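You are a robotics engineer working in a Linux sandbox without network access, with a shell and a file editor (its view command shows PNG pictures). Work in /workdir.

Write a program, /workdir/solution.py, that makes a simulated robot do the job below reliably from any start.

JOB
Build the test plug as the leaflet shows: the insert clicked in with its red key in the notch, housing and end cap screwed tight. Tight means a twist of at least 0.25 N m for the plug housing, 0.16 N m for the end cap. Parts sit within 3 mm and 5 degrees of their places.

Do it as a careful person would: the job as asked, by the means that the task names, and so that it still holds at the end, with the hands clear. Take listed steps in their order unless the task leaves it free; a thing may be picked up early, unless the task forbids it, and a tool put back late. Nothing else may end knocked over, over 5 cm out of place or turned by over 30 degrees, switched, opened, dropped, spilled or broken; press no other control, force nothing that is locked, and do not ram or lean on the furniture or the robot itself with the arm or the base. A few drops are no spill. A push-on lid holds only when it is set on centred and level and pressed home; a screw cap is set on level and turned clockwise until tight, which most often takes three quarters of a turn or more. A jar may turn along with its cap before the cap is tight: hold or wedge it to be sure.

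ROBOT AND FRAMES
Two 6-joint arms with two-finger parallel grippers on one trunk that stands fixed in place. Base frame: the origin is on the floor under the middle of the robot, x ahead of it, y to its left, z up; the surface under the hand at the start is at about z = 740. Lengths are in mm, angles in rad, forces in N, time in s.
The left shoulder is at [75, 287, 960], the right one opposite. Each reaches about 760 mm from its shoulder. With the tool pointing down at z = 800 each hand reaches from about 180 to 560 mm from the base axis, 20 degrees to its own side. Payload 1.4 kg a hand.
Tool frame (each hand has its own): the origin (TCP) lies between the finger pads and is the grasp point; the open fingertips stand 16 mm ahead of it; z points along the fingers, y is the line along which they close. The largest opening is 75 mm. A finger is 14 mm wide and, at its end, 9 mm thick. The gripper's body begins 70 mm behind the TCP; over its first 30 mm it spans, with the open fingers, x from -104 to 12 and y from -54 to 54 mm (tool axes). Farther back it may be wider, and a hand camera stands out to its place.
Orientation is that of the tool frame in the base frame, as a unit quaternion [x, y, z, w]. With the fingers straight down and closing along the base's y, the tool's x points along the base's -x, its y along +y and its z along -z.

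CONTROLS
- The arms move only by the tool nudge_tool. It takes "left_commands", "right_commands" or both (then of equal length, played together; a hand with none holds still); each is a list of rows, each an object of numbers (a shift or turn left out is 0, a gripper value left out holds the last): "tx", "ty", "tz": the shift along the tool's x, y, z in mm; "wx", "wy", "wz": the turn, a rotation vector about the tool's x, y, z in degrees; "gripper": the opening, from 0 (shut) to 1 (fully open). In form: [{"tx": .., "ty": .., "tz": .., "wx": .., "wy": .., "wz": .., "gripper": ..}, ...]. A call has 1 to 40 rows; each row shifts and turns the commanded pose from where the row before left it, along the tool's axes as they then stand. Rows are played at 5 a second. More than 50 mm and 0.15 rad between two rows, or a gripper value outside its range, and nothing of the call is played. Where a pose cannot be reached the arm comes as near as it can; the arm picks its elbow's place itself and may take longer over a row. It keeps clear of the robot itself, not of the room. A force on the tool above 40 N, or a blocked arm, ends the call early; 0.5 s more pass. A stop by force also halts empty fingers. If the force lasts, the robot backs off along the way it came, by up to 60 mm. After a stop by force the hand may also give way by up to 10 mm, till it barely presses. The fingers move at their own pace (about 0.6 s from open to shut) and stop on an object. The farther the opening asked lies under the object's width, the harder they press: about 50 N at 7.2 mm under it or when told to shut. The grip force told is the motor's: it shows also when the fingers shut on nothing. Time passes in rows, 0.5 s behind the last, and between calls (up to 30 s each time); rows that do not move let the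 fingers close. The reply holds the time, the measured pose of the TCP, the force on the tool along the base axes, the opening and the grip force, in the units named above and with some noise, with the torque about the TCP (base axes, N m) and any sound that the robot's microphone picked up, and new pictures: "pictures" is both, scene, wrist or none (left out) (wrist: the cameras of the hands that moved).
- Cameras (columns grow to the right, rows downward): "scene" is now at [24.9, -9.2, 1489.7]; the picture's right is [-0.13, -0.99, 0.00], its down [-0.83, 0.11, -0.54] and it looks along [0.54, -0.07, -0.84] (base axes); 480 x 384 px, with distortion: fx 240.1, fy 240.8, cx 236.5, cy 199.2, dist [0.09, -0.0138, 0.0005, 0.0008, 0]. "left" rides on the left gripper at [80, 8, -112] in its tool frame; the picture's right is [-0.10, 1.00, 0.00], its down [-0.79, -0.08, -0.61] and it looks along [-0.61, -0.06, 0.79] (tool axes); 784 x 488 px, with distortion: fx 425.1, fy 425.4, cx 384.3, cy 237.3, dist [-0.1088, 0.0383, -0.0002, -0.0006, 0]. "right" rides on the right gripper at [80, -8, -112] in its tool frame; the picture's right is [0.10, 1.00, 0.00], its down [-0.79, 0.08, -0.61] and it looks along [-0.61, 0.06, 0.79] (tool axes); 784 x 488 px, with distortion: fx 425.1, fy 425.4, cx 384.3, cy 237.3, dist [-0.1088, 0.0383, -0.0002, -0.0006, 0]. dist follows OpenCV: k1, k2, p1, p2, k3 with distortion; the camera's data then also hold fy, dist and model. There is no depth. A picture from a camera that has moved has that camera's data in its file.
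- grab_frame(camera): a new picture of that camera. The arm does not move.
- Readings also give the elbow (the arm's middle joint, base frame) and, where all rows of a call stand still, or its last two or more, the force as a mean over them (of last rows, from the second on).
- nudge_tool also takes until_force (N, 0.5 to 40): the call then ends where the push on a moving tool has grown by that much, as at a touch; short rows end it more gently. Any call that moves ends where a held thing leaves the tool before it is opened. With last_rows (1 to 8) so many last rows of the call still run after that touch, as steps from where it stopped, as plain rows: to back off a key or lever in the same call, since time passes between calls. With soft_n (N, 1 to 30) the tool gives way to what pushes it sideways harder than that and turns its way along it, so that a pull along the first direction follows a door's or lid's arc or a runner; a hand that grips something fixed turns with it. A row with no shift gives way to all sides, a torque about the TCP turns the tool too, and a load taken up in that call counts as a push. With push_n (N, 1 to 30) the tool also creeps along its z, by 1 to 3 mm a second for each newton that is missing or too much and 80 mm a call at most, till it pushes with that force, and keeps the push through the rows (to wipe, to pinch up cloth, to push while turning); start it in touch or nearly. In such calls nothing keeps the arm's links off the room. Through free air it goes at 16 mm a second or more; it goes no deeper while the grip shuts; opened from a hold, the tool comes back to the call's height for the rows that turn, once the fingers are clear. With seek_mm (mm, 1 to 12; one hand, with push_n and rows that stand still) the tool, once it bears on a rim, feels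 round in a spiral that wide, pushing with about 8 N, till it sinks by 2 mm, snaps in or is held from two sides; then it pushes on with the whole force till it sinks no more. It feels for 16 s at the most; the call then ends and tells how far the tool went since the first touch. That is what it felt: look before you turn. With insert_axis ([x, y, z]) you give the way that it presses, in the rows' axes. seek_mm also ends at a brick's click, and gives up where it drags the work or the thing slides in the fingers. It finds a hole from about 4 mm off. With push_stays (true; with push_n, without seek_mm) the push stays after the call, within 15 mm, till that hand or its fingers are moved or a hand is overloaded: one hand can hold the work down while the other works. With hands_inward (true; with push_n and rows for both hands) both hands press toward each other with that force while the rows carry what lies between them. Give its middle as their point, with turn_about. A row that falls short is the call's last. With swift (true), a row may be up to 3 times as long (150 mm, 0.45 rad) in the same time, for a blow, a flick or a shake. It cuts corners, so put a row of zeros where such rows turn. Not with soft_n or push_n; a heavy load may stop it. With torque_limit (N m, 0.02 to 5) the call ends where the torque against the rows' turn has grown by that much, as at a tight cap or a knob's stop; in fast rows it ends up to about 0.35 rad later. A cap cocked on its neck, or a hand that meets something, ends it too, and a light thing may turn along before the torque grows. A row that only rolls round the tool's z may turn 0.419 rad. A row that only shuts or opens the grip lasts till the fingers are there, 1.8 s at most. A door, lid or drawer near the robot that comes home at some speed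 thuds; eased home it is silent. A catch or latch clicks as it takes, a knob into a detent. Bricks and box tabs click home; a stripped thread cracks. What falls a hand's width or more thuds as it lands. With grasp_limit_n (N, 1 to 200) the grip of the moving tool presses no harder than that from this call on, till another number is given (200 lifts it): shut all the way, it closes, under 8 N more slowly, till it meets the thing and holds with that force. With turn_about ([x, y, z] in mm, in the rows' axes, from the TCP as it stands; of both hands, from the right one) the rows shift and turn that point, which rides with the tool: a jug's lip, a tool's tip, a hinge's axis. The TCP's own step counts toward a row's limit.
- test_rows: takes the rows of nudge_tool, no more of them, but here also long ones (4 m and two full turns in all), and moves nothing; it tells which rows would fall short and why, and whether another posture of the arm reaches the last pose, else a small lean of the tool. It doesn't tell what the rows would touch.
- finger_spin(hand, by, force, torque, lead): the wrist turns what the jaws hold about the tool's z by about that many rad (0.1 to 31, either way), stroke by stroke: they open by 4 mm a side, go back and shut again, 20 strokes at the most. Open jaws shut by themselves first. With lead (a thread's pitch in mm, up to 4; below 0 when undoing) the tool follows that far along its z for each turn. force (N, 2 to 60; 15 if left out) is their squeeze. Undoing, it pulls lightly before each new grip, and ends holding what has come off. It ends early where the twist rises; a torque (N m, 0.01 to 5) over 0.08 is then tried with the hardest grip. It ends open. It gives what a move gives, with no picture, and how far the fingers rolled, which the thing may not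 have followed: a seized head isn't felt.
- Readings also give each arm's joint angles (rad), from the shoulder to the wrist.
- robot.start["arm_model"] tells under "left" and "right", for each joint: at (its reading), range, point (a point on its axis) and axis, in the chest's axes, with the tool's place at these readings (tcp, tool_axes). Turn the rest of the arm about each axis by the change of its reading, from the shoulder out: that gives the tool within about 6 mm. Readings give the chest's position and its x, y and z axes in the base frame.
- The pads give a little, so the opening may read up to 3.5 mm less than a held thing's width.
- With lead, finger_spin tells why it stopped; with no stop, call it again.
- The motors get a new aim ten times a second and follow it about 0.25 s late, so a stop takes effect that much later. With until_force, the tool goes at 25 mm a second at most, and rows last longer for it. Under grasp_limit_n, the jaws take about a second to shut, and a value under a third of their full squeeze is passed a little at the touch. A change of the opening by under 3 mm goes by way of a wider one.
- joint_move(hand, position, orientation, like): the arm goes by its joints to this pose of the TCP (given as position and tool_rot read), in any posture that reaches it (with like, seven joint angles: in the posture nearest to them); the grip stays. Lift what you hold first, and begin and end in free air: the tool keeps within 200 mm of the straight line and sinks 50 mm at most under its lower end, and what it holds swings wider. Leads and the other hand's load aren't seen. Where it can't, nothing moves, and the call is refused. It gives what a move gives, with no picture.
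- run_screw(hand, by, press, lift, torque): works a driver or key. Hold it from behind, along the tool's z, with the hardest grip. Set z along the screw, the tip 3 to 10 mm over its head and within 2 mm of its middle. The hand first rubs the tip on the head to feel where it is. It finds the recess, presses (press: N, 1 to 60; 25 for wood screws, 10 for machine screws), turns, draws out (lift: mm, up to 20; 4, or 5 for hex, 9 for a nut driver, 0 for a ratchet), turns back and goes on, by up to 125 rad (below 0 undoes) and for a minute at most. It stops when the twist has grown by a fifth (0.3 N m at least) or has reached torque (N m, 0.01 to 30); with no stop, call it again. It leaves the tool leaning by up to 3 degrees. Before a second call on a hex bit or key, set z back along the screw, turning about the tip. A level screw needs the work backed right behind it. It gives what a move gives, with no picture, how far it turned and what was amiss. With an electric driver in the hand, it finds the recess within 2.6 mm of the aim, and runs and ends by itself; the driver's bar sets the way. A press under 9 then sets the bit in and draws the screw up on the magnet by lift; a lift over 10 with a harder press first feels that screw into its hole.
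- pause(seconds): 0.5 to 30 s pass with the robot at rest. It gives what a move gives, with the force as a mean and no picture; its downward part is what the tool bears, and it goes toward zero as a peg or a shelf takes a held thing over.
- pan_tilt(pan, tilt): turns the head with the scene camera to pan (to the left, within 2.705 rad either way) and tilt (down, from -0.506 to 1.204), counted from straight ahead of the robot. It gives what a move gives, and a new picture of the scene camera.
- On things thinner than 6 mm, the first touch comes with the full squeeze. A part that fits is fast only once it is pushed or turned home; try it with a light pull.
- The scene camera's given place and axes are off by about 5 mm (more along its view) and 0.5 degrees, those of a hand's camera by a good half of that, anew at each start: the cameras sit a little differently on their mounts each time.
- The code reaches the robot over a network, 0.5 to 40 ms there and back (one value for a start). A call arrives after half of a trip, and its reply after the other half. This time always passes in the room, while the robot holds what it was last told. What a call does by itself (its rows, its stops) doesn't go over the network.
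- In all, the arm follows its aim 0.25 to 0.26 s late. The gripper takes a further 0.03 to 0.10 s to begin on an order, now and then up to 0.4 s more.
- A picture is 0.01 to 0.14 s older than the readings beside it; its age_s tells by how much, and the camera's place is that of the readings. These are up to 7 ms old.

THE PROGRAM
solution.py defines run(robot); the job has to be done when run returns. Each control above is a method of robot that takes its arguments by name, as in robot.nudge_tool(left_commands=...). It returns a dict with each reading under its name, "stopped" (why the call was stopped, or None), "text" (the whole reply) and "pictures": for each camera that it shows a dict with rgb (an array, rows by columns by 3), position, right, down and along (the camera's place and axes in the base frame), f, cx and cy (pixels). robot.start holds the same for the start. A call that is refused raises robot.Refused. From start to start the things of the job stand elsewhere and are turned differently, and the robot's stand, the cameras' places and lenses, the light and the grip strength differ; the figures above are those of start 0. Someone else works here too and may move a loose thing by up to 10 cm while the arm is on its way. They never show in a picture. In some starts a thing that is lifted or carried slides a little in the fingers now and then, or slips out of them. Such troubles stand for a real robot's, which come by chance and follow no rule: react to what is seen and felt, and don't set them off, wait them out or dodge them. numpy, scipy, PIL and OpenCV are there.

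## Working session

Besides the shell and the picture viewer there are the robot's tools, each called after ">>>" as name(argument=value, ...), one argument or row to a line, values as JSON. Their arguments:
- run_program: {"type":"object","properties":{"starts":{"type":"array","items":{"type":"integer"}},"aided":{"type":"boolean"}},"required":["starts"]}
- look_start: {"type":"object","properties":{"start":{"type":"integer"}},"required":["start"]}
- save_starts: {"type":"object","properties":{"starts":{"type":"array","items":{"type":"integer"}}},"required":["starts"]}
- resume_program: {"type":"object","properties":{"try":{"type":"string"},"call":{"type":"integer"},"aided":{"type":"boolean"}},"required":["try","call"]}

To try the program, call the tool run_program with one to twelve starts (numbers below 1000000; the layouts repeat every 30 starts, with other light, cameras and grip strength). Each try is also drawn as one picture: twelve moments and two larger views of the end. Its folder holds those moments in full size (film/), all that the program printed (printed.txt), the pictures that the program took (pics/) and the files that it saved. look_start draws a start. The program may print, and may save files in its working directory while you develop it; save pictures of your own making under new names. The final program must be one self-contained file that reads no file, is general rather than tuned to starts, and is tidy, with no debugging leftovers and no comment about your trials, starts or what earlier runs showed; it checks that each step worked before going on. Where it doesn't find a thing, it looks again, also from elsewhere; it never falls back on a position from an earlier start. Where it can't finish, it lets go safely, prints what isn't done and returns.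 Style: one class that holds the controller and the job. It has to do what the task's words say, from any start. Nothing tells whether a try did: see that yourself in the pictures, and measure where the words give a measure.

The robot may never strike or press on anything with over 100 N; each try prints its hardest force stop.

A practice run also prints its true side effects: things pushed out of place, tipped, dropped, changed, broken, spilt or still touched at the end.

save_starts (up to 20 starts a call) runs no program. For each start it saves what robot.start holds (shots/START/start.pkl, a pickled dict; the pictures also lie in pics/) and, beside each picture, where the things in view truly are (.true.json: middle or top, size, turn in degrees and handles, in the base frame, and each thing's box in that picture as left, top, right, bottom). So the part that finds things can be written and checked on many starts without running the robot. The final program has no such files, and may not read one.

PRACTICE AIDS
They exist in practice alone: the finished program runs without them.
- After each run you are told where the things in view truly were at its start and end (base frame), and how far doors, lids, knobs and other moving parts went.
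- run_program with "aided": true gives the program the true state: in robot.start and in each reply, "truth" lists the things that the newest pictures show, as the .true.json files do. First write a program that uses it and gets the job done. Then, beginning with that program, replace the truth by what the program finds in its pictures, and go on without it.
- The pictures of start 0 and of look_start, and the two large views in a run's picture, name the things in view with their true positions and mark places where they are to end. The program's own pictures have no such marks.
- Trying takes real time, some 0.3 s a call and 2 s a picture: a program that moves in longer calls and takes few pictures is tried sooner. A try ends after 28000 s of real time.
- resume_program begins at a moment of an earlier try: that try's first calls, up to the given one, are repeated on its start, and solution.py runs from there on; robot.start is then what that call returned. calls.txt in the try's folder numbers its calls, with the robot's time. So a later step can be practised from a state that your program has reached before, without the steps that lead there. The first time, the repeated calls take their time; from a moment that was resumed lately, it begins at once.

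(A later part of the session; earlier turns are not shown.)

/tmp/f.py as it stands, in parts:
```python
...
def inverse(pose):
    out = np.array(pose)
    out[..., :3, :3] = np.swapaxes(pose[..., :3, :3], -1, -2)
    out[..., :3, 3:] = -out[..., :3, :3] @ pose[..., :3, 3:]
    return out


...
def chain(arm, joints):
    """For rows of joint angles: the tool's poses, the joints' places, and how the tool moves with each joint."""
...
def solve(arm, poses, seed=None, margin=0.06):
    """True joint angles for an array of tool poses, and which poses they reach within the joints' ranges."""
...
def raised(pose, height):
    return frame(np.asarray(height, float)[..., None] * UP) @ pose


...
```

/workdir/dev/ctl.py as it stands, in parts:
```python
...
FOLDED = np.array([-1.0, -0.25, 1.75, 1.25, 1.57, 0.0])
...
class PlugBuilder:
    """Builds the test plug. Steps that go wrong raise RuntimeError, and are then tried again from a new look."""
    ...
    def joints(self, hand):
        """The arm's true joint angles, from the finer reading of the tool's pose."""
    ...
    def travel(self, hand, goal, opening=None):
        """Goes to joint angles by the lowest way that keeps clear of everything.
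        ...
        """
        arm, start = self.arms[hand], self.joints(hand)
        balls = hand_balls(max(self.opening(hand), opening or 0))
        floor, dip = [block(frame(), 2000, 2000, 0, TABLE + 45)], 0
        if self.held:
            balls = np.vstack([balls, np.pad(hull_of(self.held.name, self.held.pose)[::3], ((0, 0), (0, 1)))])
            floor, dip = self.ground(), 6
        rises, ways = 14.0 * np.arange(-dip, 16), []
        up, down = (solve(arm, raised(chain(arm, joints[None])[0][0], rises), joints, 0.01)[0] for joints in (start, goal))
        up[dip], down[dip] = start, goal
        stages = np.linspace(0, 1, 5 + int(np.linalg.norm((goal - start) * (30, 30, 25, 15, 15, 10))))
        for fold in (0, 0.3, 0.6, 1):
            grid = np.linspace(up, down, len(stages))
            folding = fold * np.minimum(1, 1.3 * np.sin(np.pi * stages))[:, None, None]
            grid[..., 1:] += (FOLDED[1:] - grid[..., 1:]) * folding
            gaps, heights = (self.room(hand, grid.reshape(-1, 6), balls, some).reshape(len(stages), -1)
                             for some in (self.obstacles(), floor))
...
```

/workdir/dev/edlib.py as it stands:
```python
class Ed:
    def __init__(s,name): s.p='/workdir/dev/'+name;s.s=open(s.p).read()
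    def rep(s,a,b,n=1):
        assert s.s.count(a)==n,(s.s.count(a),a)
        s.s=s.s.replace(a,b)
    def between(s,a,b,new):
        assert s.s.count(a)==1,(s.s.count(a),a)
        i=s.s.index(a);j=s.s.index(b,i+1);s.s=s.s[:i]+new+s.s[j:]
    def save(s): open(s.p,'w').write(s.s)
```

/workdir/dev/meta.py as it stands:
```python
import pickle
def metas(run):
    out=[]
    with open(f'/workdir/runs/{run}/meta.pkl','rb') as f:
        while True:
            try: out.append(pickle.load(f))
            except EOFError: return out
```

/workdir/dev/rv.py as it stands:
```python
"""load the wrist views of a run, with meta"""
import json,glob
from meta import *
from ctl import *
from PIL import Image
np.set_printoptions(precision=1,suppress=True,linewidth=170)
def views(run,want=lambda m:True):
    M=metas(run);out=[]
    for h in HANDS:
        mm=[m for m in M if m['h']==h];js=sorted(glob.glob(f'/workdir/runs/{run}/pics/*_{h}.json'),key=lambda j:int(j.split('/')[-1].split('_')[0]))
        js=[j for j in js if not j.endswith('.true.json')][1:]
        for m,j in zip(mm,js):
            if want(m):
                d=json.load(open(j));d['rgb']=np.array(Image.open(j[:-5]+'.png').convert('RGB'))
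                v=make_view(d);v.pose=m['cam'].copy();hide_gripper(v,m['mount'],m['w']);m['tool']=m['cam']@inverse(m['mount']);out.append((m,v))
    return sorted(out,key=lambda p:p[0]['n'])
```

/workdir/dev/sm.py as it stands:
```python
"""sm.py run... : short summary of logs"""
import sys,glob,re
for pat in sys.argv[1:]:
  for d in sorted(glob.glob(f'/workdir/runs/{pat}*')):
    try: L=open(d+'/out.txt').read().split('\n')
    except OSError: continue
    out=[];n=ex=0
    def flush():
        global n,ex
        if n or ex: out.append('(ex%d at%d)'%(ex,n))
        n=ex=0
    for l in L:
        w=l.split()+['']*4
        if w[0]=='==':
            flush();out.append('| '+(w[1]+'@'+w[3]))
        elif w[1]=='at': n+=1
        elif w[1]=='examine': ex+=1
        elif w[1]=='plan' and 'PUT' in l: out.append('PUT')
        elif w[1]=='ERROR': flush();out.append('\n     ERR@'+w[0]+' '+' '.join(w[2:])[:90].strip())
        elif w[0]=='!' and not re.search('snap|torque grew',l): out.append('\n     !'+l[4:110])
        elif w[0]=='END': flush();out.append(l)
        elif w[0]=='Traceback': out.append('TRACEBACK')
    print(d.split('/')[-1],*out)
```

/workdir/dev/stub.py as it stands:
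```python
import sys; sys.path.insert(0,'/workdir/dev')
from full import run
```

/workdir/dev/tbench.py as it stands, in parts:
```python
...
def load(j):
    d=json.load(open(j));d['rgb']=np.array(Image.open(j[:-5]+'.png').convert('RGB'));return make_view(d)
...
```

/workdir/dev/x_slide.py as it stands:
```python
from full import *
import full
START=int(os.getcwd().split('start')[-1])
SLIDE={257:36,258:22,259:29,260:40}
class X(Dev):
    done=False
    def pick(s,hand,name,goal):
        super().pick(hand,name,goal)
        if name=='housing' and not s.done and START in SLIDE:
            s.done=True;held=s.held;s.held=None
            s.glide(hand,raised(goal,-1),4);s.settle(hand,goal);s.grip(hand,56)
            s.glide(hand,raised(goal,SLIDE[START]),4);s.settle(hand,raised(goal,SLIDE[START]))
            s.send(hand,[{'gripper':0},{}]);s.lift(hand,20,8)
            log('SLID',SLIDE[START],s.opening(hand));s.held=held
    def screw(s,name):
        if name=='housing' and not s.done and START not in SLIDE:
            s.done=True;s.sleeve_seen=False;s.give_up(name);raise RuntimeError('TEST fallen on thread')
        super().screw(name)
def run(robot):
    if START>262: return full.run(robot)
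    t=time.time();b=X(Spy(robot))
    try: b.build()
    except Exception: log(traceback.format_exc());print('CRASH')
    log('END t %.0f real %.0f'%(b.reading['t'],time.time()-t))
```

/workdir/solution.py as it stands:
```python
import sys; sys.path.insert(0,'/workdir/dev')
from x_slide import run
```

```bash
cd /workdir; python3 dev/sm.py 065; for s in 257 258 259 260; do grep -n "SLID" -A9 runs/065_start$s/out.txt | cut -c1-160; echo; done; for s in 261 262; do grep -n "TEST" -A14 runs/065_start$s/out.txt | cut -c1-160; done; grep -h "heard" runs/065*/out.txt | sed 's/.*heard/heard/' | sort | uniq -c
```

```text
065_start257 | ring@3 (ex3 at5) | insert@44 (ex1 at7) | sleeve@74 (ex1 at10) | housing@110 (ex1 at0) 
     ERR@131 the housing slid down in the fingers | housing@138 (ex1 at6) | screw@165 (ex0 at1) | cap@211 PUT (ex2 at5) | screw@252 (ex0 at1) END t 778 real 813
065_start258 | ring@3 (ex3 at6) | insert@40 (ex1 at6) | sleeve@69 (ex1 at8) | housing@100 (ex1 at0) 
     ERR@130 the housing slid down in the fingers | housing@138 (ex1 at7) | screw@167 (ex0 at1) | cap@211 (ex1 at6) | screw@240 (ex0 at1) END t 759 real 783
065_start259 | ring@3 (ex3 at7) | insert@41 (ex1 at6) | sleeve@69 (ex1 at10) | housing@105 (ex1 at0) 
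     ERR@128 the housing slipped out of the fingers | housing@130 
     ! 131 ['left hand out of reach, approached as far as the arm can: row 5 (row 5: joint 4 at its end (1 is at 
     ERR@131 the left arm fell short | housing@133 
     ! 134 ['left hand out of reach, approached as far as the arm can: row 2 (row 2: joint 4 at its end (1 is at 
     ERR@134 the left arm fell short | housing@136 PUT (ex10 at7) | screw@205 (ex0 at1) | cap@251 (ex1 at7) | screw@281 (ex0 at1) END t 951 real 1056
065_start260 | ring@3 (ex3 at6) | insert@40 PUT (ex2 at11) | sleeve@102 (ex1 at6) | housing@137 (ex1 at0) 
     ERR@162 the housing slid down in the fingers | housing@169 (ex1 at7) | screw@199 (ex0 at1) | cap@242 (ex1 at5) | screw@271 (ex0 at1) END t 853 real 870
065_start261 | ring@3 (ex3 at6) | insert@47 (ex1 at8) | sleeve@84 (ex1 at10) | housing@119 (ex1 at5) 
     ERR@144 TEST fallen on thread | housing@146 (ex0 at6) | screw@174 (ex0 at1) | cap@217 (ex1 at6) | screw@245 (ex0 at1) END t 800 real 852
065_start262 | ring@3 (ex3 at5) | insert@45 PUT PUT (ex5 at10) | sleeve@119 (ex1 at8) | housing@150 PUT (ex2 at5) 
     ERR@195 TEST fallen on thread | housing@197 (ex0 at7) | screw@231 (ex0 at1) | cap@275 (ex1 at5) | screw@304 (ex0 at1) END t 981 real 1040
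065_start263 | ring@3 (ex3 at5) | insert@41 (ex1 at7) | sleeve@72 (ex1 at6) | housing@99 (ex1 at6) | screw@129 (ex0 at1) | cap@174 (ex1 at14) | screw@222 (ex0 at1) END t 660 real 681
065_start264 | ring@3 (ex3 at5) | insert@37 (ex1 at7) | sleeve@75 (ex1 at9) | housing@109 (ex1 at5) | screw@134 (ex0 at1) | cap@179 (ex1 at5) | screw@204 (ex0 at1) END t 662 real 681
56:SLID 36 24.2
57-131 ERROR the housing slid down in the fingers
58-== housing call 138 t 358 setbacks 1
59-142 examine r h 0.79/1.00 [ 336.  -147.7  738.4] [0.2 0.4]  h0.78/0.74
60-142 plan housing 0.2 right az 300 tilt 0 
61-144 pick housing r h 0.74/1.00 [ 336.2 -149.1  738.9] [0.2 0.2] 
62-146 pick housing r h 0.74/1.00 [ 336.  -149.2  739.5] [0.3 0.2] 
63-148 pick housing r h 0.71/1.00 [ 336.1 -148.9  739.4] [0.3 0.1] 
64-153    at [  1.7   1.1 129.5] [0.2 0.1]   h0.73/0.79 f0.81/0.55 G [-0.  -0.  33.8]
65-155    at [ -0.7  -0.6 113.6] [-0.3 -0.1]   h0.68/0.79 f0.82/0.49 G [-0.  -0.  33.8]

54:SLID 22 38.7
55-130 ERROR the housing slid down in the fingers
56-== housing call 138 t 372 setbacks 1
57-142 examine l h 0.76/1.00 [370.9  12.4 741. ] [0.1 0. ]  h0.86/0.87
58-142 plan housing 0.4 left az 345 tilt 0 
59-144 pick housing l h 0.78/1.00 [371.2  13.3 742.5] [0.2 0.4] 
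60-146 pick housing l h 0.79/1.00 [372.3  14.3 742.4] [0.2 0.2] 
61-148 pick housing l h 0.78/1.00 [371.8  13.9 742.4] [0.3 0.2] 
62-153    at [  0.9   0.8 128. ] [ 0.1 -0. ]   h0.80/0.78 f0.82/0.52 G [ 0.4 -0.2 33.1]
63-155    at [ -0.   -2.7 118.4] [ 0.5 -0.1]   h0.79/0.78 f0.83/0.50 G [ 0.4 -0.2 33.1]

57:SLID 29 0.0
58-128 ERROR the housing slipped out of the fingers
59-== housing call 130 t 333 setbacks 1
60-   ! 131 ['left hand out of reach, approached as far as the arm can: row 5 (row 5: joint 4 at its end (1 is at the shoulder); short by 18.0 mm and 0.07 rad)'
61-131 ERROR the left arm fell short
62-== housing call 133 t 337 setbacks 2
63-   ! 134 ['left hand out of reach, approached as far as the arm can: row 2 (row 2: joint 4 at its end (1 is at the shoulder); short by 5.0 mm and 0.017 rad)'
64-134 ERROR the left arm fell short
65-== housing call 136 t 340 setbacks 3
66-142 survey housing m 0.39 s 0.41/0.85 rel [ -8.1 -22.8  65.7] mid [453.8 106.7 798.6] tilt 109 TRUE ([513.0, 44.0, 761.0], 100)  f0.83/0.46 f0.87/0.40 f0.82/

63:SLID 40 24.2
64-162 ERROR the housing slid down in the fingers
65-== housing call 169 t 451 setbacks 1
66-173 examine l h 0.75/1.00 [441.4 223.1 739.2] [ 0.1 -0.7]  h0.81/0.75
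67-173 plan housing 0.1 left az 255 tilt 0 
68-175 pick housing l h 0.78/1.00 [441.8 223.1 740.3] [-0.2 -0.6] 
69-177 pick housing l h 0.76/1.00 [441.6 223.6 740. ] [-0.1 -0.6] 
70-179 pick housing l h 0.73/1.00 [441.2 223.  740.3] [-0.3 -0.6] 
71-185    at [  2.3  -0.3 126.1] [-1.7 -0. ]   h0.77/0.79 f0.84/0.44 G [-0.3 -0.2 34.8]
72-187    at [  0.3   0.8 116.7] [ 0.2 -0.4]   h0.77/0.79 f0.84/0.43 G [-0.4 -0.2 34.8]

65:144 ERROR TEST fallen on thread
66-== housing call 146 t 393 setbacks 1
67-152 survey housing m 0.69 s 0.69/1.00 rel [-0.2 -0.2 69.6] mid [ 458.9 -107.7  843. ] tilt 0 TRUE ([460.0, -106.0, 843.0], 0)  f0.85/0.37 f0.87/0.43 f0.87/0.
68-152 plan housing 2.0 right az 315 tilt 0 
69-154 pick housing r h 0.75/1.00 [ 459.2 -109.   812. ] [0.3 0. ] 
70-156 pick housing r h 0.73/1.00 [ 459.  -108.9  812. ] [0.3 0.1] 
71-158 pick housing r h 0.73/1.00 [ 459.2 -109.6  811.7] [0.3 0.1] 
72-162    at [  0.3   2.5 126.6] [-0.4 -0.3]   h0.67/0.79 f0.76/0.56 G [ 1.   0.1 33.3]
73-164    at [ -3.8  -0.2 119.2] [-0.2  0.7]   h0.67/0.79 f0.74/0.57 G [ 0.9  0.  33.3]
74-166    at [  0.2  -1.1 115.4] [0.1 0.2]   h0.63/0.79 f0.78/0.52 G [ 1.   0.1 33.4]
75-168    at [  0.5  -0.7 113.5] [ 0.3 -0.2]   h0.66/0.79 f0.80/0.50 G [ 1.   0.1 33.3]
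76-170    at [ 0.3 -0.  69.8] [-0.1 -0.1]   h0.69/0.80 f0.84/0.49 G [ 1.3  0.1 33.4]
77-174 inspect r h 0.76/1.00 [ 458.7 -107.5  812. ] [0.1 0.1]  f0.81/0.38
78-174    at [ 0.2 -0.3 69.3] [ 0.1 -0.1]   G 
79-== screw call 174 t 490
81:195 ERROR TEST fallen on thread
82-== housing call 197 t 536 setbacks 1
83-204 survey housing m 0.76 s 0.76/1.00 rel [-0.2  0.1 70.2] mid [422.9  -6.  843.8] tilt 0 TRUE ([424.0, 0.0, 843.0], 0)  f0.88/0.42 f0.89/0.40 f0.86/0.34
84-204 plan housing 2.1 left az 15 tilt 0 
85-206 pick housing l h 0.76/1.00 [423.   -6.2 814.1] [-0.1 -0.2] 
86-208 pick housing l h 0.75/1.00 [423.1  -6.1 813.9] [-0.1 -0.3] 
87-210 pick housing l h 0.71/1.00 [422.6  -6.7 813.9] [-0.1 -0.4] 
88-217    at [  2.9  -2.9 127.4] [0.6 0. ]   h0.70/0.79 f0.77/0.57 G [ 1.   0.  33.6]
89-219    at [ -2.6  -0.2 111.6] [-0.2  0.7]   h0.68/0.79 f0.78/0.52 G [ 1.   0.  33.6]
90-221    at [ -1.2   0.1 117.2] [-0.1 -0.5]   h0.68/0.79 f0.77/0.54 G [ 1.   0.  33.7]
91-223    at [ -0.7  -0.4 112.8] [-0.1  0.1]   h0.67/0.79 f0.79/0.51 G [ 0.9  0.1 33.7]
92-225    at [-0.4  0.6 73.2] [-0.1 -0.3]   h0.71/0.79 f0.86/0.49 G [ 1.   0.  33.7]
93-227    at [ 0.3 -0.2 70.3] [-0.1 -0.2]   h0.72/0.79 f0.87/0.48 G [ 1.3  0.  32.9]
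94-231 inspect l h 0.77/1.00 [422.6  -6.1 812.2] [-0.2  0.3]  f0.82/0.43
95-231    at [ 0.2 -0.2 69.3] [-0.1 -0.4]   G 
      8 heard: snap']
```

```bash
cd /workdir; sed -n 1,200p dev/arm.py; grep -h "out of reach" runs/0[56]*/out.txt | cut -c1-220; grep -l "out of reach" runs/0[56]*/out.txt
```

```text
from vis import *


def make_arm(model, chest):
    """An arm's model. Its elbow is kept bent, since in a straight arm the joints' friction reads as a great force."""
    used = [i for i, axis in enumerate(model["axis"]) if np.any(axis)]
    low, high = np.array(model["range"])[used].T
    low[2] = 0.5
    return SimpleNamespace(used=used, zero=np.array(model["at"])[used], low=low, high=high, errors=np.zeros(6),
                           points=apply(chest, np.array(model["point"])[used]),
                           axes=unit(np.array(model["axis"])[used] @ chest[:3, :3].T),
                           tool=chest @ frame_of_axes(model["tcp"], model["tool_axes"]))


def chain(arm, joints):
    """For rows of joint angles: the tool's poses, the joints' places, and how the tool moves with each joint."""
    pose, places, axes = np.tile(np.eye(4), (len(joints), 1, 1)), [], []
    for point, axis, angle in zip(arm.points, arm.axes, (joints - arm.zero).T):
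        places.append(pose[:, :3, :3] @ point + pose[:, :3, 3])
        axes.append(pose[:, :3, :3] @ axis)
        turn = frame(rotvec=angle[:, None] * axis)
        turn[:, :3, 3] = point - turn[:, :3, :3] @ point
        pose = pose @ turn
    pose, places, axes = pose @ arm.tool, np.stack(places, axis=1), np.stack(axes, axis=1)
    return pose, places, np.concatenate([np.cross(axes, pose[:, None, :3, 3] - places), axes], axis=2)


def bearing(vectors):
    return np.arctan2(vectors[..., 1], vectors[..., 0])


def solve(arm, poses, seed=None, margin=0.06):
    """True joint angles for an array of tool poses, and which poses they reach within the joints' ranges."""
    joints = np.zeros((len(poses), 6)) + ((0, 0.4, 1.7, 0.9, 1.57, 0) if seed is None else seed)
    if seed is None:
        swing = bearing(poses[:, :3, 3] - arm.points[0]) - bearing(arm.points[3] - arm.points[0])
        joints[:, 0] = arm.zero[0] + arm.axes[0, 2] * ((swing + np.pi) % (2 * np.pi) - np.pi)
    scale, missed = np.array([1, 1, 1, 200, 200, 200.0]), np.ones(len(poses), bool)
    for _ in range(24):
        index = np.flatnonzero(missed)
        if not len(index):
            break
        tools, _, motion = chain(arm, joints[index])
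        gap, motion = gap_between(tools, poses[index]) * scale, motion * scale
        step = np.linalg.solve(motion @ np.swapaxes(motion, 1, 2) + 100 * np.eye(6), motion @ gap[..., None])[..., 0]
        step /= np.maximum(np.abs(step).max(axis=1, keepdims=True) / 0.5, 1)
        joints[index] = np.clip(joints[index] + step, arm.low + arm.errors + margin, arm.high + arm.errors - margin)
        missed[index] = np.linalg.norm(gap, axis=1) > 0.1
    return joints, ~missed
   ! 279 ["left hand out of reach, approached as far as the arm can: row 1 (row 1: the arm can't take that pose from this posture; short by 0.0 mm and 0.07 rad)"]
   ! 174 ["right hand out of reach, approached as far as the arm can: row 1 (row 1: the arm can't take that pose from this posture; short by 0.0 mm and 0.087 rad)"]
   ! 198 ['left hand out of reach, approached as far as the arm can: row 9 (row 9: joint 4 at its end (1 is at the shoulder); short by 10.0 mm and 0.017 rad)']
   ! 131 ['left hand out of reach, approached as far as the arm can: row 5 (row 5: joint 4 at its end (1 is at the shoulder); short by 18.0 mm and 0.07 rad)']
   ! 134 ['left hand out of reach, approached as far as the arm can: row 2 (row 2: joint 4 at its end (1 is at the shoulder); short by 5.0 mm and 0.017 rad)']
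runs/058_start188/out.txt
runs/060_start226/out.txt
runs/064_start254/out.txt
runs/065_start259/out.txt
```

```bash
cd /workdir/dev; cat > t254.py <<'E'
from rv import *
import pickle
np.set_printoptions(precision=2,suppress=True,linewidth=170)
n,d=pickle.load(open('/workdir/runs/064_start254/state_cap.pkl','rb'))
b=PlugBuilder.__new__(PlugBuilder);vars(b).update(d);arm=b.arms['left'];print(n,arm.low,arm.high,arm.errors)
m=[m for m in metas('064_start254') if m['n']<=197][-1];print(m['n'],m['h'])
tool=m['cam']@inverse(m['mount']);j,ok=solve(arm,tool[None],margin=0.0);print(j-arm.errors,ok)
b.joints=lambda h:j[0];b.opening=lambda h:58.
b.follow=lambda h,way,*a,**k:print(way-arm.errors)
b.travel('left',FOLDED)
E
python3 t254.py; sed -n 50,75p ../runs/065_start259/out.txt | cut -c1-200
```

```text
197 [-2.58 -1.54  0.5  -1.54  0.03 -2.06] [3.02 2.06 3.05 1.54 3.11 2.06] [-0.   -0.01  0.01 -0.   -0.02  0.  ]
197 left
[[0.46 0.95 0.74 1.44 1.59 0.08]] [ True]
[[ 0.46  0.95  0.74  1.44  1.59  0.08]
 [ 0.44  0.95  0.66  1.51  1.59  0.08]
 [ 0.41  0.97  0.55  1.52  1.59  0.08]
 [ 0.39  0.98  0.56  1.52  1.59  0.08]
 [ 0.37  0.98  0.57  1.52  1.59  0.08]
 [ 0.35  0.98  0.57  1.53  1.59  0.08]
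 [ 0.32  1.02  0.58  1.53  1.59  0.08]
 [ 0.3   1.02  0.57  1.53  1.59  0.07]
 [ 0.28  1.01  0.56  1.53  1.59  0.07]
 [ 0.26  1.02  0.52  1.53  1.59  0.07]
 [ 0.23  1.02  0.51  1.53  1.59  0.07]
 [ 0.21  1.01  0.51  1.53  1.59  0.07]
 [ 0.19  1.    0.51  1.53  1.59  0.07]
 [ 0.17  1.    0.51  1.53  1.59  0.07]
 [ 0.15  1.    0.51  1.53  1.59  0.07]
 [ 0.12  1.    0.51  1.53  1.59  0.06]
 [ 0.1   0.99  0.51  1.53  1.59  0.06]
 [ 0.08  0.98  0.51  1.53  1.59  0.06]
 [ 0.06  0.97  0.51  1.53  1.59  0.06]
 [ 0.03  0.96  0.51  1.53  1.59  0.06]
 [ 0.01  0.95  0.51  1.53  1.59  0.06]
 [-0.01  0.94  0.51  1.53  1.59  0.06]
 [-0.03  0.92  0.51  1.53  1.59  0.05]
 [-0.06  0.89  0.51  1.53  1.59  0.05]
 [-0.08  0.86  0.51  1.53  1.59  0.05]
 [-0.1   0.83  0.51  1.53  1.59  0.05]
 [-0.12  0.79  0.51  1.53  1.59  0.05]
 [-0.15  0.74  0.54  1.53  1.59  0.05]
 [-0.17  0.66  0.7   1.53  1.59  0.05]
 [-0.19  0.62  0.78  1.53  1.59  0.04]
 [-0.21  0.57  0.84  1.53  1.59  0.04]
 [-0.24  0.5   0.9   1.53  1.59  0.04]
 [-0.26  0.46  0.96  1.5   1.59  0.04]
 [-0.28  0.42  1.02  1.47  1.59  0.04]
 [-0.3   0.37  1.08  1.44  1.59  0.04]
 [-0.33  0.33  1.2   1.4   1.59  0.04]
 [-0.35  0.29  1.29  1.34  1.59  0.03]
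 [-0.37  0.27  1.31  1.33  1.59  0.03]
 [-0.39  0.25  1.32  1.33  1.59  0.03]
 [-0.42  0.23  1.34  1.33  1.59  0.03]
 [-0.44  0.22  1.35  1.33  1.59  0.03]
 [-0.46  0.2   1.37  1.32  1.59  0.03]
 [-0.48  0.18  1.38  1.32  1.59  0.03]
 [-0.51  0.16  1.4   1.32  1.59  0.03]
 [-0.53  0.14  1.42  1.31  1.59  0.02]
 [-0.55  0.12  1.43  1.31  1.59  0.02]
 [-0.57  0.11  1.45  1.31  1.59  0.02]
 [-0.59  0.09  1.46  1.31  1.59  0.02]
 [-0.62  0.07  1.48  1.3   1.59  0.02]
 [-0.64  0.05  1.49  1.3   1.59  0.02]
 [-0.66  0.03  1.51  1.3   1.59  0.02]
 [-0.68  0.01  1.52  1.29  1.59  0.01]
 [-0.71 -0.    1.54  1.29  1.59  0.01]
 [-0.73 -0.02  1.55  1.29  1.59  0.01]
 [-0.75 -0.04  1.57  1.29  1.59  0.01]
 [-0.77 -0.06  1.59  1.28  1.59  0.01]
 [-0.8  -0.08  1.6   1.28  1.59  0.01]
 [-0.82 -0.1   1.62  1.28  1.59  0.01]
 [-0.84 -0.12  1.63  1.27  1.59  0.  ]
 [-0.86 -0.13  1.65  1.27  1.59  0.  ]
 [-0.89 -0.15  1.66  1.27  1.59  0.  ]
 [-0.91 -0.17  1.68  1.26  1.59  0.  ]
 [-0.93 -0.19  1.69  1.26  1.59 -0.  ]
 [-0.95 -0.21  1.71  1.26  1.59 -0.  ]
 [-0.98 -0.23  1.72  1.26  1.59 -0.  ]
 [-1.   -0.24  1.74  1.25  1.59 -0.  ]]
105    at [ 0.2  0.4 87.9] [-0.1  0.1]   G 
== housing call 105 t 269 setbacks 0
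109 examine l h 0.73/1.00 [476.9 -40.3 746. ] [-12.1   9.1] 
109 plan housing 0.9 left az 210 tilt 0 
111 pick housing l h 0.64/1.00 [477.7 -38.5 746.9] [-12.4   9. ] 
113 pick housing l h 0.65/1.00 [478.  -37.2 746.7] [-12.    8.9] 
115 pick housing l h 0.61/1.00 [478.  -37.2 746.4] [-12.1   9. ] 
SLID 29 0.0
128 ERROR the housing slipped out of the fingers
== housing call 130 t 333 setbacks 1
   ! 131 ['left hand out of reach, approached as far as the arm can: row 5 (row 5: joint 4 at its end (1 is at the shoulder); short by 18.0 mm and 0.07 rad)']
131 ERROR the left arm fell short
== housing call 133 t 337 setbacks 2
   ! 134 ['left hand out of reach, approached as far as the arm can: row 2 (row 2: joint 4 at its end (1 is at the shoulder); short by 5.0 mm and 0.017 rad)']
134 ERROR the left arm fell short
== housing call 136 t 340 setbacks 3
142 survey housing m 0.39 s 0.41/0.85 rel [ -8.1 -22.8  65.7] mid [453.8 106.7 798.6] tilt 109 TRUE ([513.0, 44.0, 761.0], 100)  f0.83/0.46 f0.87/0.40 f0.82/0.52
143 inspect l s 0.81/1.00 [411.6  75.2 831.4] [-0.1 -0.7]  f0.80/0.74
143    at [ 0.9  0.1 88.7] [-0.4  0.6]   G 
147 examine l h 0.62/1.00 [526.4  31.7 767. ] [-46.8  31.4] 
147 examine l h 0.60/1.00 [546.2  59.6 744.3] [14.8 20.1] 
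149 examine l h 0.65/1.00 [528.3  33.7 765.7] [-47.6  29.9] 
149 examine l h 0.66/1.00 [528.4  33.7 765.7] [-47.6  29.8] 
153 examine l h 0.67/1.00 [527.5  33.  766.7] [-46.6  31.6] 
155 examine l h 0.64/1.00 [527.8  34.8 765.9] [-47.5  30.2] 
155 examine l h 0.59/0.83 [567.8  78.7 768.3] [-30.4 -48.4] 
```

```bash
cd /workdir/dev; python3 - <<'E'
import sys;sys.path.insert(0,'.')
from edlib import *
e=Ed('ctl.py')
e.rep("raised(chain(arm, joints[None])[0][0], rises), joints, 0.01)[0]","raised(chain(arm, joints[None])[0][0], rises), joints)[0]")
e.save()
E
python3 t254.py | head -16; cd ..; cp dev/stub.py solution.py
```

```text
197 [-2.58 -1.54  0.5  -1.54  0.03 -2.06] [3.02 2.06 3.05 1.54 3.11 2.06] [-0.   -0.01  0.01 -0.   -0.02  0.  ]
197 left
[[0.46 0.95 0.74 1.44 1.59 0.08]] [ True]
[[ 0.46  0.95  0.74  1.44  1.59  0.08]
 [ 0.44  0.95  0.66  1.47  1.59  0.08]
 [ 0.41  0.96  0.59  1.47  1.59  0.08]
 [ 0.39  0.97  0.6   1.47  1.59  0.08]
 [ 0.37  0.97  0.61  1.48  1.59  0.08]
 [ 0.35  0.96  0.62  1.48  1.59  0.08]
 [ 0.32  0.97  0.62  1.48  1.59  0.08]
 [ 0.3   0.99  0.62  1.48  1.59  0.07]
 [ 0.28  0.98  0.6   1.48  1.59  0.07]
 [ 0.26  0.98  0.56  1.48  1.59  0.07]
 [ 0.23  0.97  0.56  1.48  1.59  0.07]
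 [ 0.21  0.97  0.56  1.48  1.59  0.07]
 [ 0.19  0.97  0.56  1.48  1.59  0.07]
```

>>> run_program(
  starts=[265,266,267,268,269,270,271,272,273,274,275,276],
  aided=true,
)

```text
start 265: the program ran to its end; ended at 753 s after 253 calls; force stops 0; side effects: none; picture: runs/066_start265/film.png
truly, at the start (base frame, mm): sealing ring middle [488.0, -134.0, 757.0], turned -135.0 degrees; spacer sleeve middle [309.0, -195.0, 751.0], turned -48.0 degrees; contact insert middle [324.0, -83.0, 765.0], turned 142.0 degrees; plug housing middle [465.0, -243.0, 774.0], turned 58.0 degrees; end cap middle [216.0, -229.0, 750.0], turned -32.0 degrees; leaflet middle [584.0, -371.0, 873.0], turned -125.0 degrees; peg board middle [488.0, -134.0, 747.0], turned -135.0 degrees
truly, at the end (base frame, mm): plug housing middle [389.0, -35.0, 837.0], turned -73.0 degrees; end cap middle [389.0, -35.0, 866.0], turned 0.0 degrees; terminal block middle [286.0, -721.0, 753.0], turned -140.0 degrees; bench bin middle [318.0, -757.0, 782.0], turned -135.0 degrees; terminal block middle [350.0, -793.0, 753.0], turned -130.0 degrees

start 266: the program ran to its end; ended at 778 s after 272 calls; force stops 0; side effects: none; picture: runs/066_start266/film.png
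truly, at the start (base frame, mm): sealing ring middle [523.0, -99.0, 757.0], turned -135.0 degrees; spacer sleeve middle [679.0, 79.0, 751.0], turned 24.0 degrees; contact insert middle [449.0, -211.0, 771.0], turned 19.0 degrees; plug housing middle [618.0, 156.0, 771.0], turned 23.0 degrees; end cap middle [344.0, -55.0, 750.0], turned 115.0 degrees; peg board middle [523.0, -99.0, 747.0], turned -135.0 degrees
truly, at the end (base frame, mm): sealing ring middle [425.0, 0.0, 804.0], turned 49.0 degrees; plug housing middle [424.0, 0.0, 837.0], turned -32.0 degrees; end cap middle [424.0, 0.0, 866.0], turned 71.0 degrees; terminal block middle [322.0, -685.0, 753.0], turned -140.0 degrees; bench bin middle [354.0, -721.0, 782.0], turned -135.0 degrees; terminal block middle [386.0, -757.0, 753.0], turned -130.0 degrees

start 267: the program ran to its end; ended at 762 s after 269 calls; force stops 0; side effects: none; picture: runs/066_start267/film.png
truly, at the start (base frame, mm): sealing ring middle [405.0, -134.0, 757.0], turned -136.0 degrees; spacer sleeve middle [421.0, 98.0, 751.0], turned -17.0 degrees; contact insert middle [563.0, 35.0, 765.0], turned 153.0 degrees; plug housing middle [411.0, -243.0, 771.0], turned 103.0 degrees; end cap middle [525.0, -9.0, 754.0], turned -7.0 degrees; peg board middle [405.0, -134.0, 747.0], turned -136.0 degrees; leaflet middle [614.0, -280.0, 873.0], turned -127.0 degrees
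truly, at the end (base frame, mm): sealing ring middle [353.0, 0.0, 804.0], turned -61.0 degrees; plug housing middle [354.0, 0.0, 837.0], turned 59.0 degrees; end cap middle [354.0, 0.0, 866.0], turned -62.0 degrees; terminal block middle [251.0, -685.0, 753.0], turned -140.0 degrees; bench bin middle [283.0, -721.0, 782.0], turned -135.0 degrees; terminal block middle [315.0, -757.0, 753.0], turned -130.0 degrees

start 268: the program ran to its end; ended at 875 s after 298 calls; force stops 0; side effects: none; picture: runs/066_start268/film.png
truly, at the start (base frame, mm): sealing ring middle [612.0, -77.0, 757.0], turned -140.0 degrees; spacer sleeve middle [433.0, -123.0, 751.0], turned -88.0 degrees; contact insert middle [479.0, -71.0, 765.0], turned 163.0 degrees; plug housing middle [354.0, -20.0, 771.0], turned 1.0 degrees; end cap middle [686.0, -42.0, 756.0], turned 29.0 degrees; peg board middle [612.0, -77.0, 747.0], turned -140.0 degrees
truly, at the end (base frame, mm): sealing ring middle [460.0, 36.0, 804.0], turned -109.0 degrees; plug housing middle [460.0, 35.0, 837.0], turned -151.0 degrees; end cap middle [460.0, 35.0, 866.0], turned -56.0 degrees; terminal block middle [357.0, -650.0, 753.0], turned -140.0 degrees; bench bin middle [389.0, -686.0, 782.0], turned -135.0 degrees; terminal block middle [421.0, -722.0, 753.0], turned -130.0 degrees

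start 269: the program ran to its end; ended at 802 s after 292 calls; force stops 0; side effects: none; picture: runs/066_start269/film.png
truly, at the start (base frame, mm): sealing ring middle [523.0, -28.0, 757.0], turned -135.0 degrees; spacer sleeve middle [571.0, 138.0, 751.0], turned 13.0 degrees; contact insert middle [326.0, -2.0, 765.0], turned -85.0 degrees; plug housing middle [674.0, 25.0, 771.0], turned -75.0 degrees; end cap middle [486.0, 126.0, 750.0], turned -28.0 degrees; peg board middle [523.0, -28.0, 747.0], turned -135.0 degrees
truly, at the end (base frame, mm): sealing ring middle [424.0, 71.0, 804.0], turned -118.0 degrees; plug housing middle [424.0, 71.0, 837.0], turned -160.0 degrees; end cap middle [424.0, 71.0, 866.0], turned 135.0 degrees; terminal block middle [322.0, -614.0, 753.0], turned -140.0 degrees; bench bin middle [354.0, -650.0, 782.0], turned -135.0 degrees; terminal block middle [386.0, -687.0, 753.0], turned -130.0 degrees

start 270: the program ran to its end; ended at 830 s after 296 calls; force stops 0; side effects: none; picture: runs/066_start270/film.png
truly, at the start (base frame, mm): sealing ring middle [604.0, -39.0, 757.0], turned -133.0 degrees; spacer sleeve middle [419.0, -38.0, 751.0], turned 118.0 degrees; contact insert middle [634.0, 113.0, 765.0], turned 165.0 degrees; plug housing middle [380.0, -144.0, 771.0], turned 150.0 degrees; end cap middle [421.0, -227.0, 750.0], turned 65.0 degrees; peg board middle [604.0, -39.0, 747.0], turned -133.0 degrees; leaflet middle [722.0, -181.0, 873.0], turned -129.0 degrees
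truly, at the end (base frame, mm): sealing ring middle [495.0, 71.0, 804.0], turned -106.0 degrees; plug housing middle [495.0, 71.0, 837.0], turned -178.0 degrees; end cap middle [495.0, 71.0, 866.0], turned 93.0 degrees; terminal block middle [392.0, -614.0, 753.0], turned -140.0 degrees; bench bin middle [424.0, -651.0, 782.0], turned -135.0 degrees; terminal block middle [456.0, -687.0, 753.0], turned -130.0 degrees

start 271: the program ran to its end; ended at 739 s after 258 calls; force stops 0; side effects: none; picture: runs/066_start271/film.png
truly, at the start (base frame, mm): sealing ring middle [422.0, -170.0, 757.0], turned -137.0 degrees; spacer sleeve middle [245.0, -207.0, 751.0], turned -64.0 degrees; contact insert middle [398.0, 104.0, 765.0], turned -14.0 degrees; plug housing middle [493.0, -42.0, 776.0], turned -113.0 degrees; end cap middle [337.0, -300.0, 755.0], turned -128.0 degrees; leaflet middle [500.0, -370.0, 873.0], turned -138.0 degrees; peg board middle [422.0, -170.0, 747.0], turned -137.0 degrees
truly, at the end (base frame, mm): spacer sleeve middle [319.0, -35.0, 841.0], turned -140.0 degrees; plug housing middle [318.0, -35.0, 837.0], turned -92.0 degrees; end cap middle [318.0, -35.0, 866.0], turned 122.0 degrees; terminal block middle [216.0, -721.0, 753.0], turned -140.0 degrees; bench bin middle [247.0, -757.0, 782.0], turned -135.0 degrees; leaflet middle [500.0, -370.0, 873.0], turned -138.0 degrees; terminal block middle [279.0, -793.0, 753.0], turned -130.0 degrees

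start 272: the program ran to its end; ended at 714 s after 256 calls; force stops 0; side effects: none; picture: runs/066_start272/film.png
truly, at the start (base frame, mm): sealing ring middle [523.0, 170.0, 757.0], turned -45.0 degrees; spacer sleeve middle [486.0, 21.0, 751.0], turned -19.0 degrees; contact insert middle [688.0, -73.0, 765.0], turned -172.0 degrees; plug housing middle [412.0, 332.0, 771.0], turned -51.0 degrees; end cap middle [315.0, 101.0, 750.0], turned 65.0 degrees; peg board middle [523.0, 170.0, 747.0], turned -45.0 degrees
truly, at the end (base frame, mm): sealing ring middle [424.0, 70.0, 804.0], turned 177.0 degrees; plug housing middle [424.0, 71.0, 837.0], turned -121.0 degrees; end cap middle [424.0, 71.0, 866.0], turned 49.0 degrees

start 273: the program ran to its end; ended at 800 s after 282 calls; force stops 0; side effects: none; picture: runs/066_start273/film.png
truly, at the start (base frame, mm): sealing ring middle [466.0, -116.0, 757.0], turned -131.0 degrees; spacer sleeve middle [285.0, -68.0, 751.0], turned -63.0 degrees; contact insert middle [501.0, -46.0, 771.0], turned 85.0 degrees; plug housing middle [508.0, 21.0, 774.0], turned -126.0 degrees; end cap middle [375.0, -260.0, 754.0], turned 100.0 degrees; peg board middle [466.0, -116.0, 747.0], turned -131.0 degrees; leaflet middle [658.0, -241.0, 873.0], turned -132.0 degrees
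truly, at the end (base frame, mm): sealing ring middle [354.0, 0.0, 804.0], turned 5.0 degrees; spacer sleeve middle [354.0, 0.0, 841.0], turned -93.0 degrees; plug housing middle [354.0, 0.0, 837.0], turned 77.0 degrees; end cap middle [354.0, 0.0, 866.0], turned -172.0 degrees; terminal block middle [251.0, -685.0, 753.0], turned -140.0 degrees; bench bin middle [283.0, -721.0, 782.0], turned -135.0 degrees; terminal block middle [315.0, -757.0, 753.0], turned -130.0 degrees

start 274: the program ran to its end; ended at 1011 s after 269 calls; force stops 0; side effects: none; picture: runs/066_start274/film.png
truly, at the start (base frame, mm): sealing ring middle [417.0, -134.0, 757.0], turned -135.0 degrees; spacer sleeve middle [230.0, -269.0, 751.0], turned 107.0 degrees; contact insert middle [508.0, -74.0, 771.0], turned -124.0 degrees; plug housing middle [514.0, 127.0, 771.0], turned -123.0 degrees; end cap middle [256.0, -138.0, 750.0], turned 90.0 degrees; peg board middle [417.0, -134.0, 747.0], turned -135.0 degrees; leaflet middle [640.0, -201.0, 873.0], turned -140.0 degrees
truly, at the end (base frame, mm): sealing ring middle [318.0, -35.0, 804.0], turned -1.0 degrees; spacer sleeve middle [319.0, -35.0, 841.0], turned 30.0 degrees; plug housing middle [318.0, -35.0, 837.0], turned 48.0 degrees; end cap middle [318.0, -35.0, 866.0], turned -145.0 degrees; terminal block middle [216.0, -721.0, 753.0], turned -140.0 degrees; bench bin middle [247.0, -757.0, 782.0], turned -135.0 degrees; terminal block middle [279.0, -793.0, 753.0], turned -130.0 degrees

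start 275: the program ran to its end; ended at 712 s after 254 calls; force stops 0; side effects: none; picture: runs/066_start275/film.png
truly, at the start (base frame, mm): sealing ring middle [523.0, -170.0, 757.0], turned -135.0 degrees; spacer sleeve middle [595.0, -141.0, 757.0], turned 97.0 degrees; contact insert middle [520.0, 1.0, 765.0], turned 0.0 degrees; plug housing middle [325.0, -159.0, 771.0], turned -175.0 degrees; end cap middle [462.0, -324.0, 750.0], turned -8.0 degrees; peg board middle [523.0, -170.0, 747.0], turned -135.0 degrees; leaflet middle [693.0, -320.0, 873.0], turned -140.0 degrees
truly, at the end (base frame, mm): sealing ring middle [424.0, -71.0, 804.0], turned -1.0 degrees; spacer sleeve middle [424.0, -71.0, 841.0], turned -27.0 degrees; contact insert middle [423.0, -70.0, 817.0], turned -135.0 degrees; plug housing middle [424.0, -71.0, 837.0], turned 52.0 degrees; end cap middle [424.0, -71.0, 866.0], turned -130.0 degrees; terminal block middle [322.0, -756.0, 753.0], turned -140.0 degrees; bench bin middle [354.0, -792.0, 782.0], turned -135.0 degrees

start 276: the program ran to its end; ended at 838 s after 281 calls; force stops 0; side effects: none; picture: runs/066_start276/film.png
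truly, at the start (base frame, mm): sealing ring middle [523.0, -99.0, 757.0], turned -135.0 degrees; spacer sleeve middle [309.0, -125.0, 751.0], turned 2.0 degrees; contact insert middle [622.0, 151.0, 765.0], turned 102.0 degrees; plug housing middle [518.0, 97.0, 771.0], turned 45.0 degrees; end cap middle [273.0, -199.0, 750.0], turned -71.0 degrees; peg board middle [523.0, -99.0, 747.0], turned -135.0 degrees
truly, at the end (base frame, mm): plug housing middle [424.0, 0.0, 837.0], turned 165.0 degrees; end cap middle [424.0, 0.0, 866.0], turned 152.0 degrees; terminal block middle [322.0, -685.0, 753.0], turned -140.0 degrees; bench bin middle [354.0, -721.0, 782.0], turned -135.0 degrees; terminal block middle [386.0, -757.0, 753.0], turned -130.0 degrees
```

```bash
cd /workdir && python3 dev/sm.py 066 | tail -60 && python3 dev/build.py /workdir/solution.py && cp solution.py dev/safety_4.py && wc solution.py
```

```text
066_start265 | ring@3 (ex3 at5) | insert@37 (ex1 at6) | sleeve@65 (ex3 at6) | housing@94 (ex1 at7) | screw@124 (ex0 at1) | cap@167 PUT (ex2 at5) | screw@219 (ex0 at1) END t 753 real 1089
066_start266 | ring@3 (ex3 at5) | insert@45 (ex1 at6) | sleeve@73 PUT (ex2 at10) | housing@124 (ex1 at7) | screw@159 (ex0 at1) | cap@203 (ex1 at8) | screw@234 (ex0 at1) END t 778 real 1078
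066_start267 | ring@3 (ex3 at1) 
     ERR@27 the right arm does not reach | ring@28 (ex0 at5) | insert@40 (ex1 at7) | sleeve@79 (ex1 at10) | housing@114 
     ! 127 ['stopped in row 17 (right hand): the held thing left the tool; the commanded pose is now the measure (ex1 at0) 
     ERR@127 the housing slipped out of the fingers | housing@129 (ex0 at7) | screw@159 (ex0 at1) | cap@202 (ex1 at6) | screw@231 (ex0 at1) END t 762 real 1146
066_start268 | ring@3 (ex6 at5) | insert@52 (ex1 at7) | sleeve@83 (ex1 at10) | housing@119 (ex1 at5) | screw@147 (ex0 at1) | cap@199 PUT (ex2 at6) | screw@246 (ex0 at1) END t 875 real 1231
066_start269 | ring@3 (ex3 at1) 
     ERR@35 the fingers reach too far down the ring | ring@42 (ex1 at0) 
     ERR@50 the ring is no longer where it was seen | ring@52 (ex2 at5) | insert@83 (ex1 at6) | sleeve@111 (ex1 at8) | housing@142 PUT (ex2 at6) | screw@186 (ex0 at1) | cap@229 (ex1 at5) | screw@257 (ex0 at1) END t 802 real 1087
066_start270 | ring@3 PUT PUT (ex4 at6) | insert@65 PUT (ex2 at7) | sleeve@113 (ex1 at9) | housing@147 (ex1 at5) | screw@175 (ex0 at1) | cap@222 (ex1 at4) | screw@247 (ex0 at1) END t 830 real 1123
066_start271 | ring@3 (ex3 at6) | insert@46 (ex1 at11) | sleeve@86 (ex1 at10) | housing@122 (ex1 at5) | screw@147 (ex0 at1) | cap@189 (ex1 at7) | screw@218 (ex0 at1) END t 739 real 1038
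066_start272 | ring@3 (ex3 at8) | insert@43 PUT (ex4 at7) | sleeve@98 (ex1 at7) | housing@131 (ex1 at4) | screw@154 (ex0 at1) | cap@196 (ex1 at5) | screw@221 (ex0 at1) END t 714 real 1006
066_start273 | ring@3 (ex5 at5) | insert@46 (ex1 at8) | sleeve@79 (ex1 at7) | housing@109 (ex1 at10) | screw@145 
     ! 202 ['stopped in row 7 (left hand): the held thing left the tool; the commanded pose is now the measured  
     ERR@202 the left arm was stopped: stopped in row 7 (left hand): the held thing left the tool; the | housing@204 | screw@204 (ex0 at1) | cap@214 (ex1 at6) | screw@242 (ex0 at1) END t 800 real 1127
066_start274 | ring@3 (ex3 at5) | insert@46 (ex1 at6) | sleeve@78 (ex16 at10) | housing@137 (ex1 at6) | screw@164 (ex0 at1) | cap@209 (ex1 at4) | screw@234 (ex0 at1) END t 1011 real 1449
066_start275 | ring@3 (ex3 at5) | insert@44 (ex1 at7) | sleeve@75 (ex1 at10) | housing@114 (ex1 at5) | screw@140 (ex0 at1) | cap@186 (ex1 at7) | screw@215 (ex0 at1) END t 712 real 970
066_start276 | ring@3 (ex3 at5) | insert@45 PUT (ex2 at11) | sleeve@101 (ex1 at6) | housing@128 (ex1 at10) | screw@165 (ex0 at1) | cap@210 (ex1 at4) | screw@234 (ex0 at1) END t 838 real 1139
unused: ['run', '__init__'] lines 1984 longest 124
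  1984  12945 104925 solution.py
```

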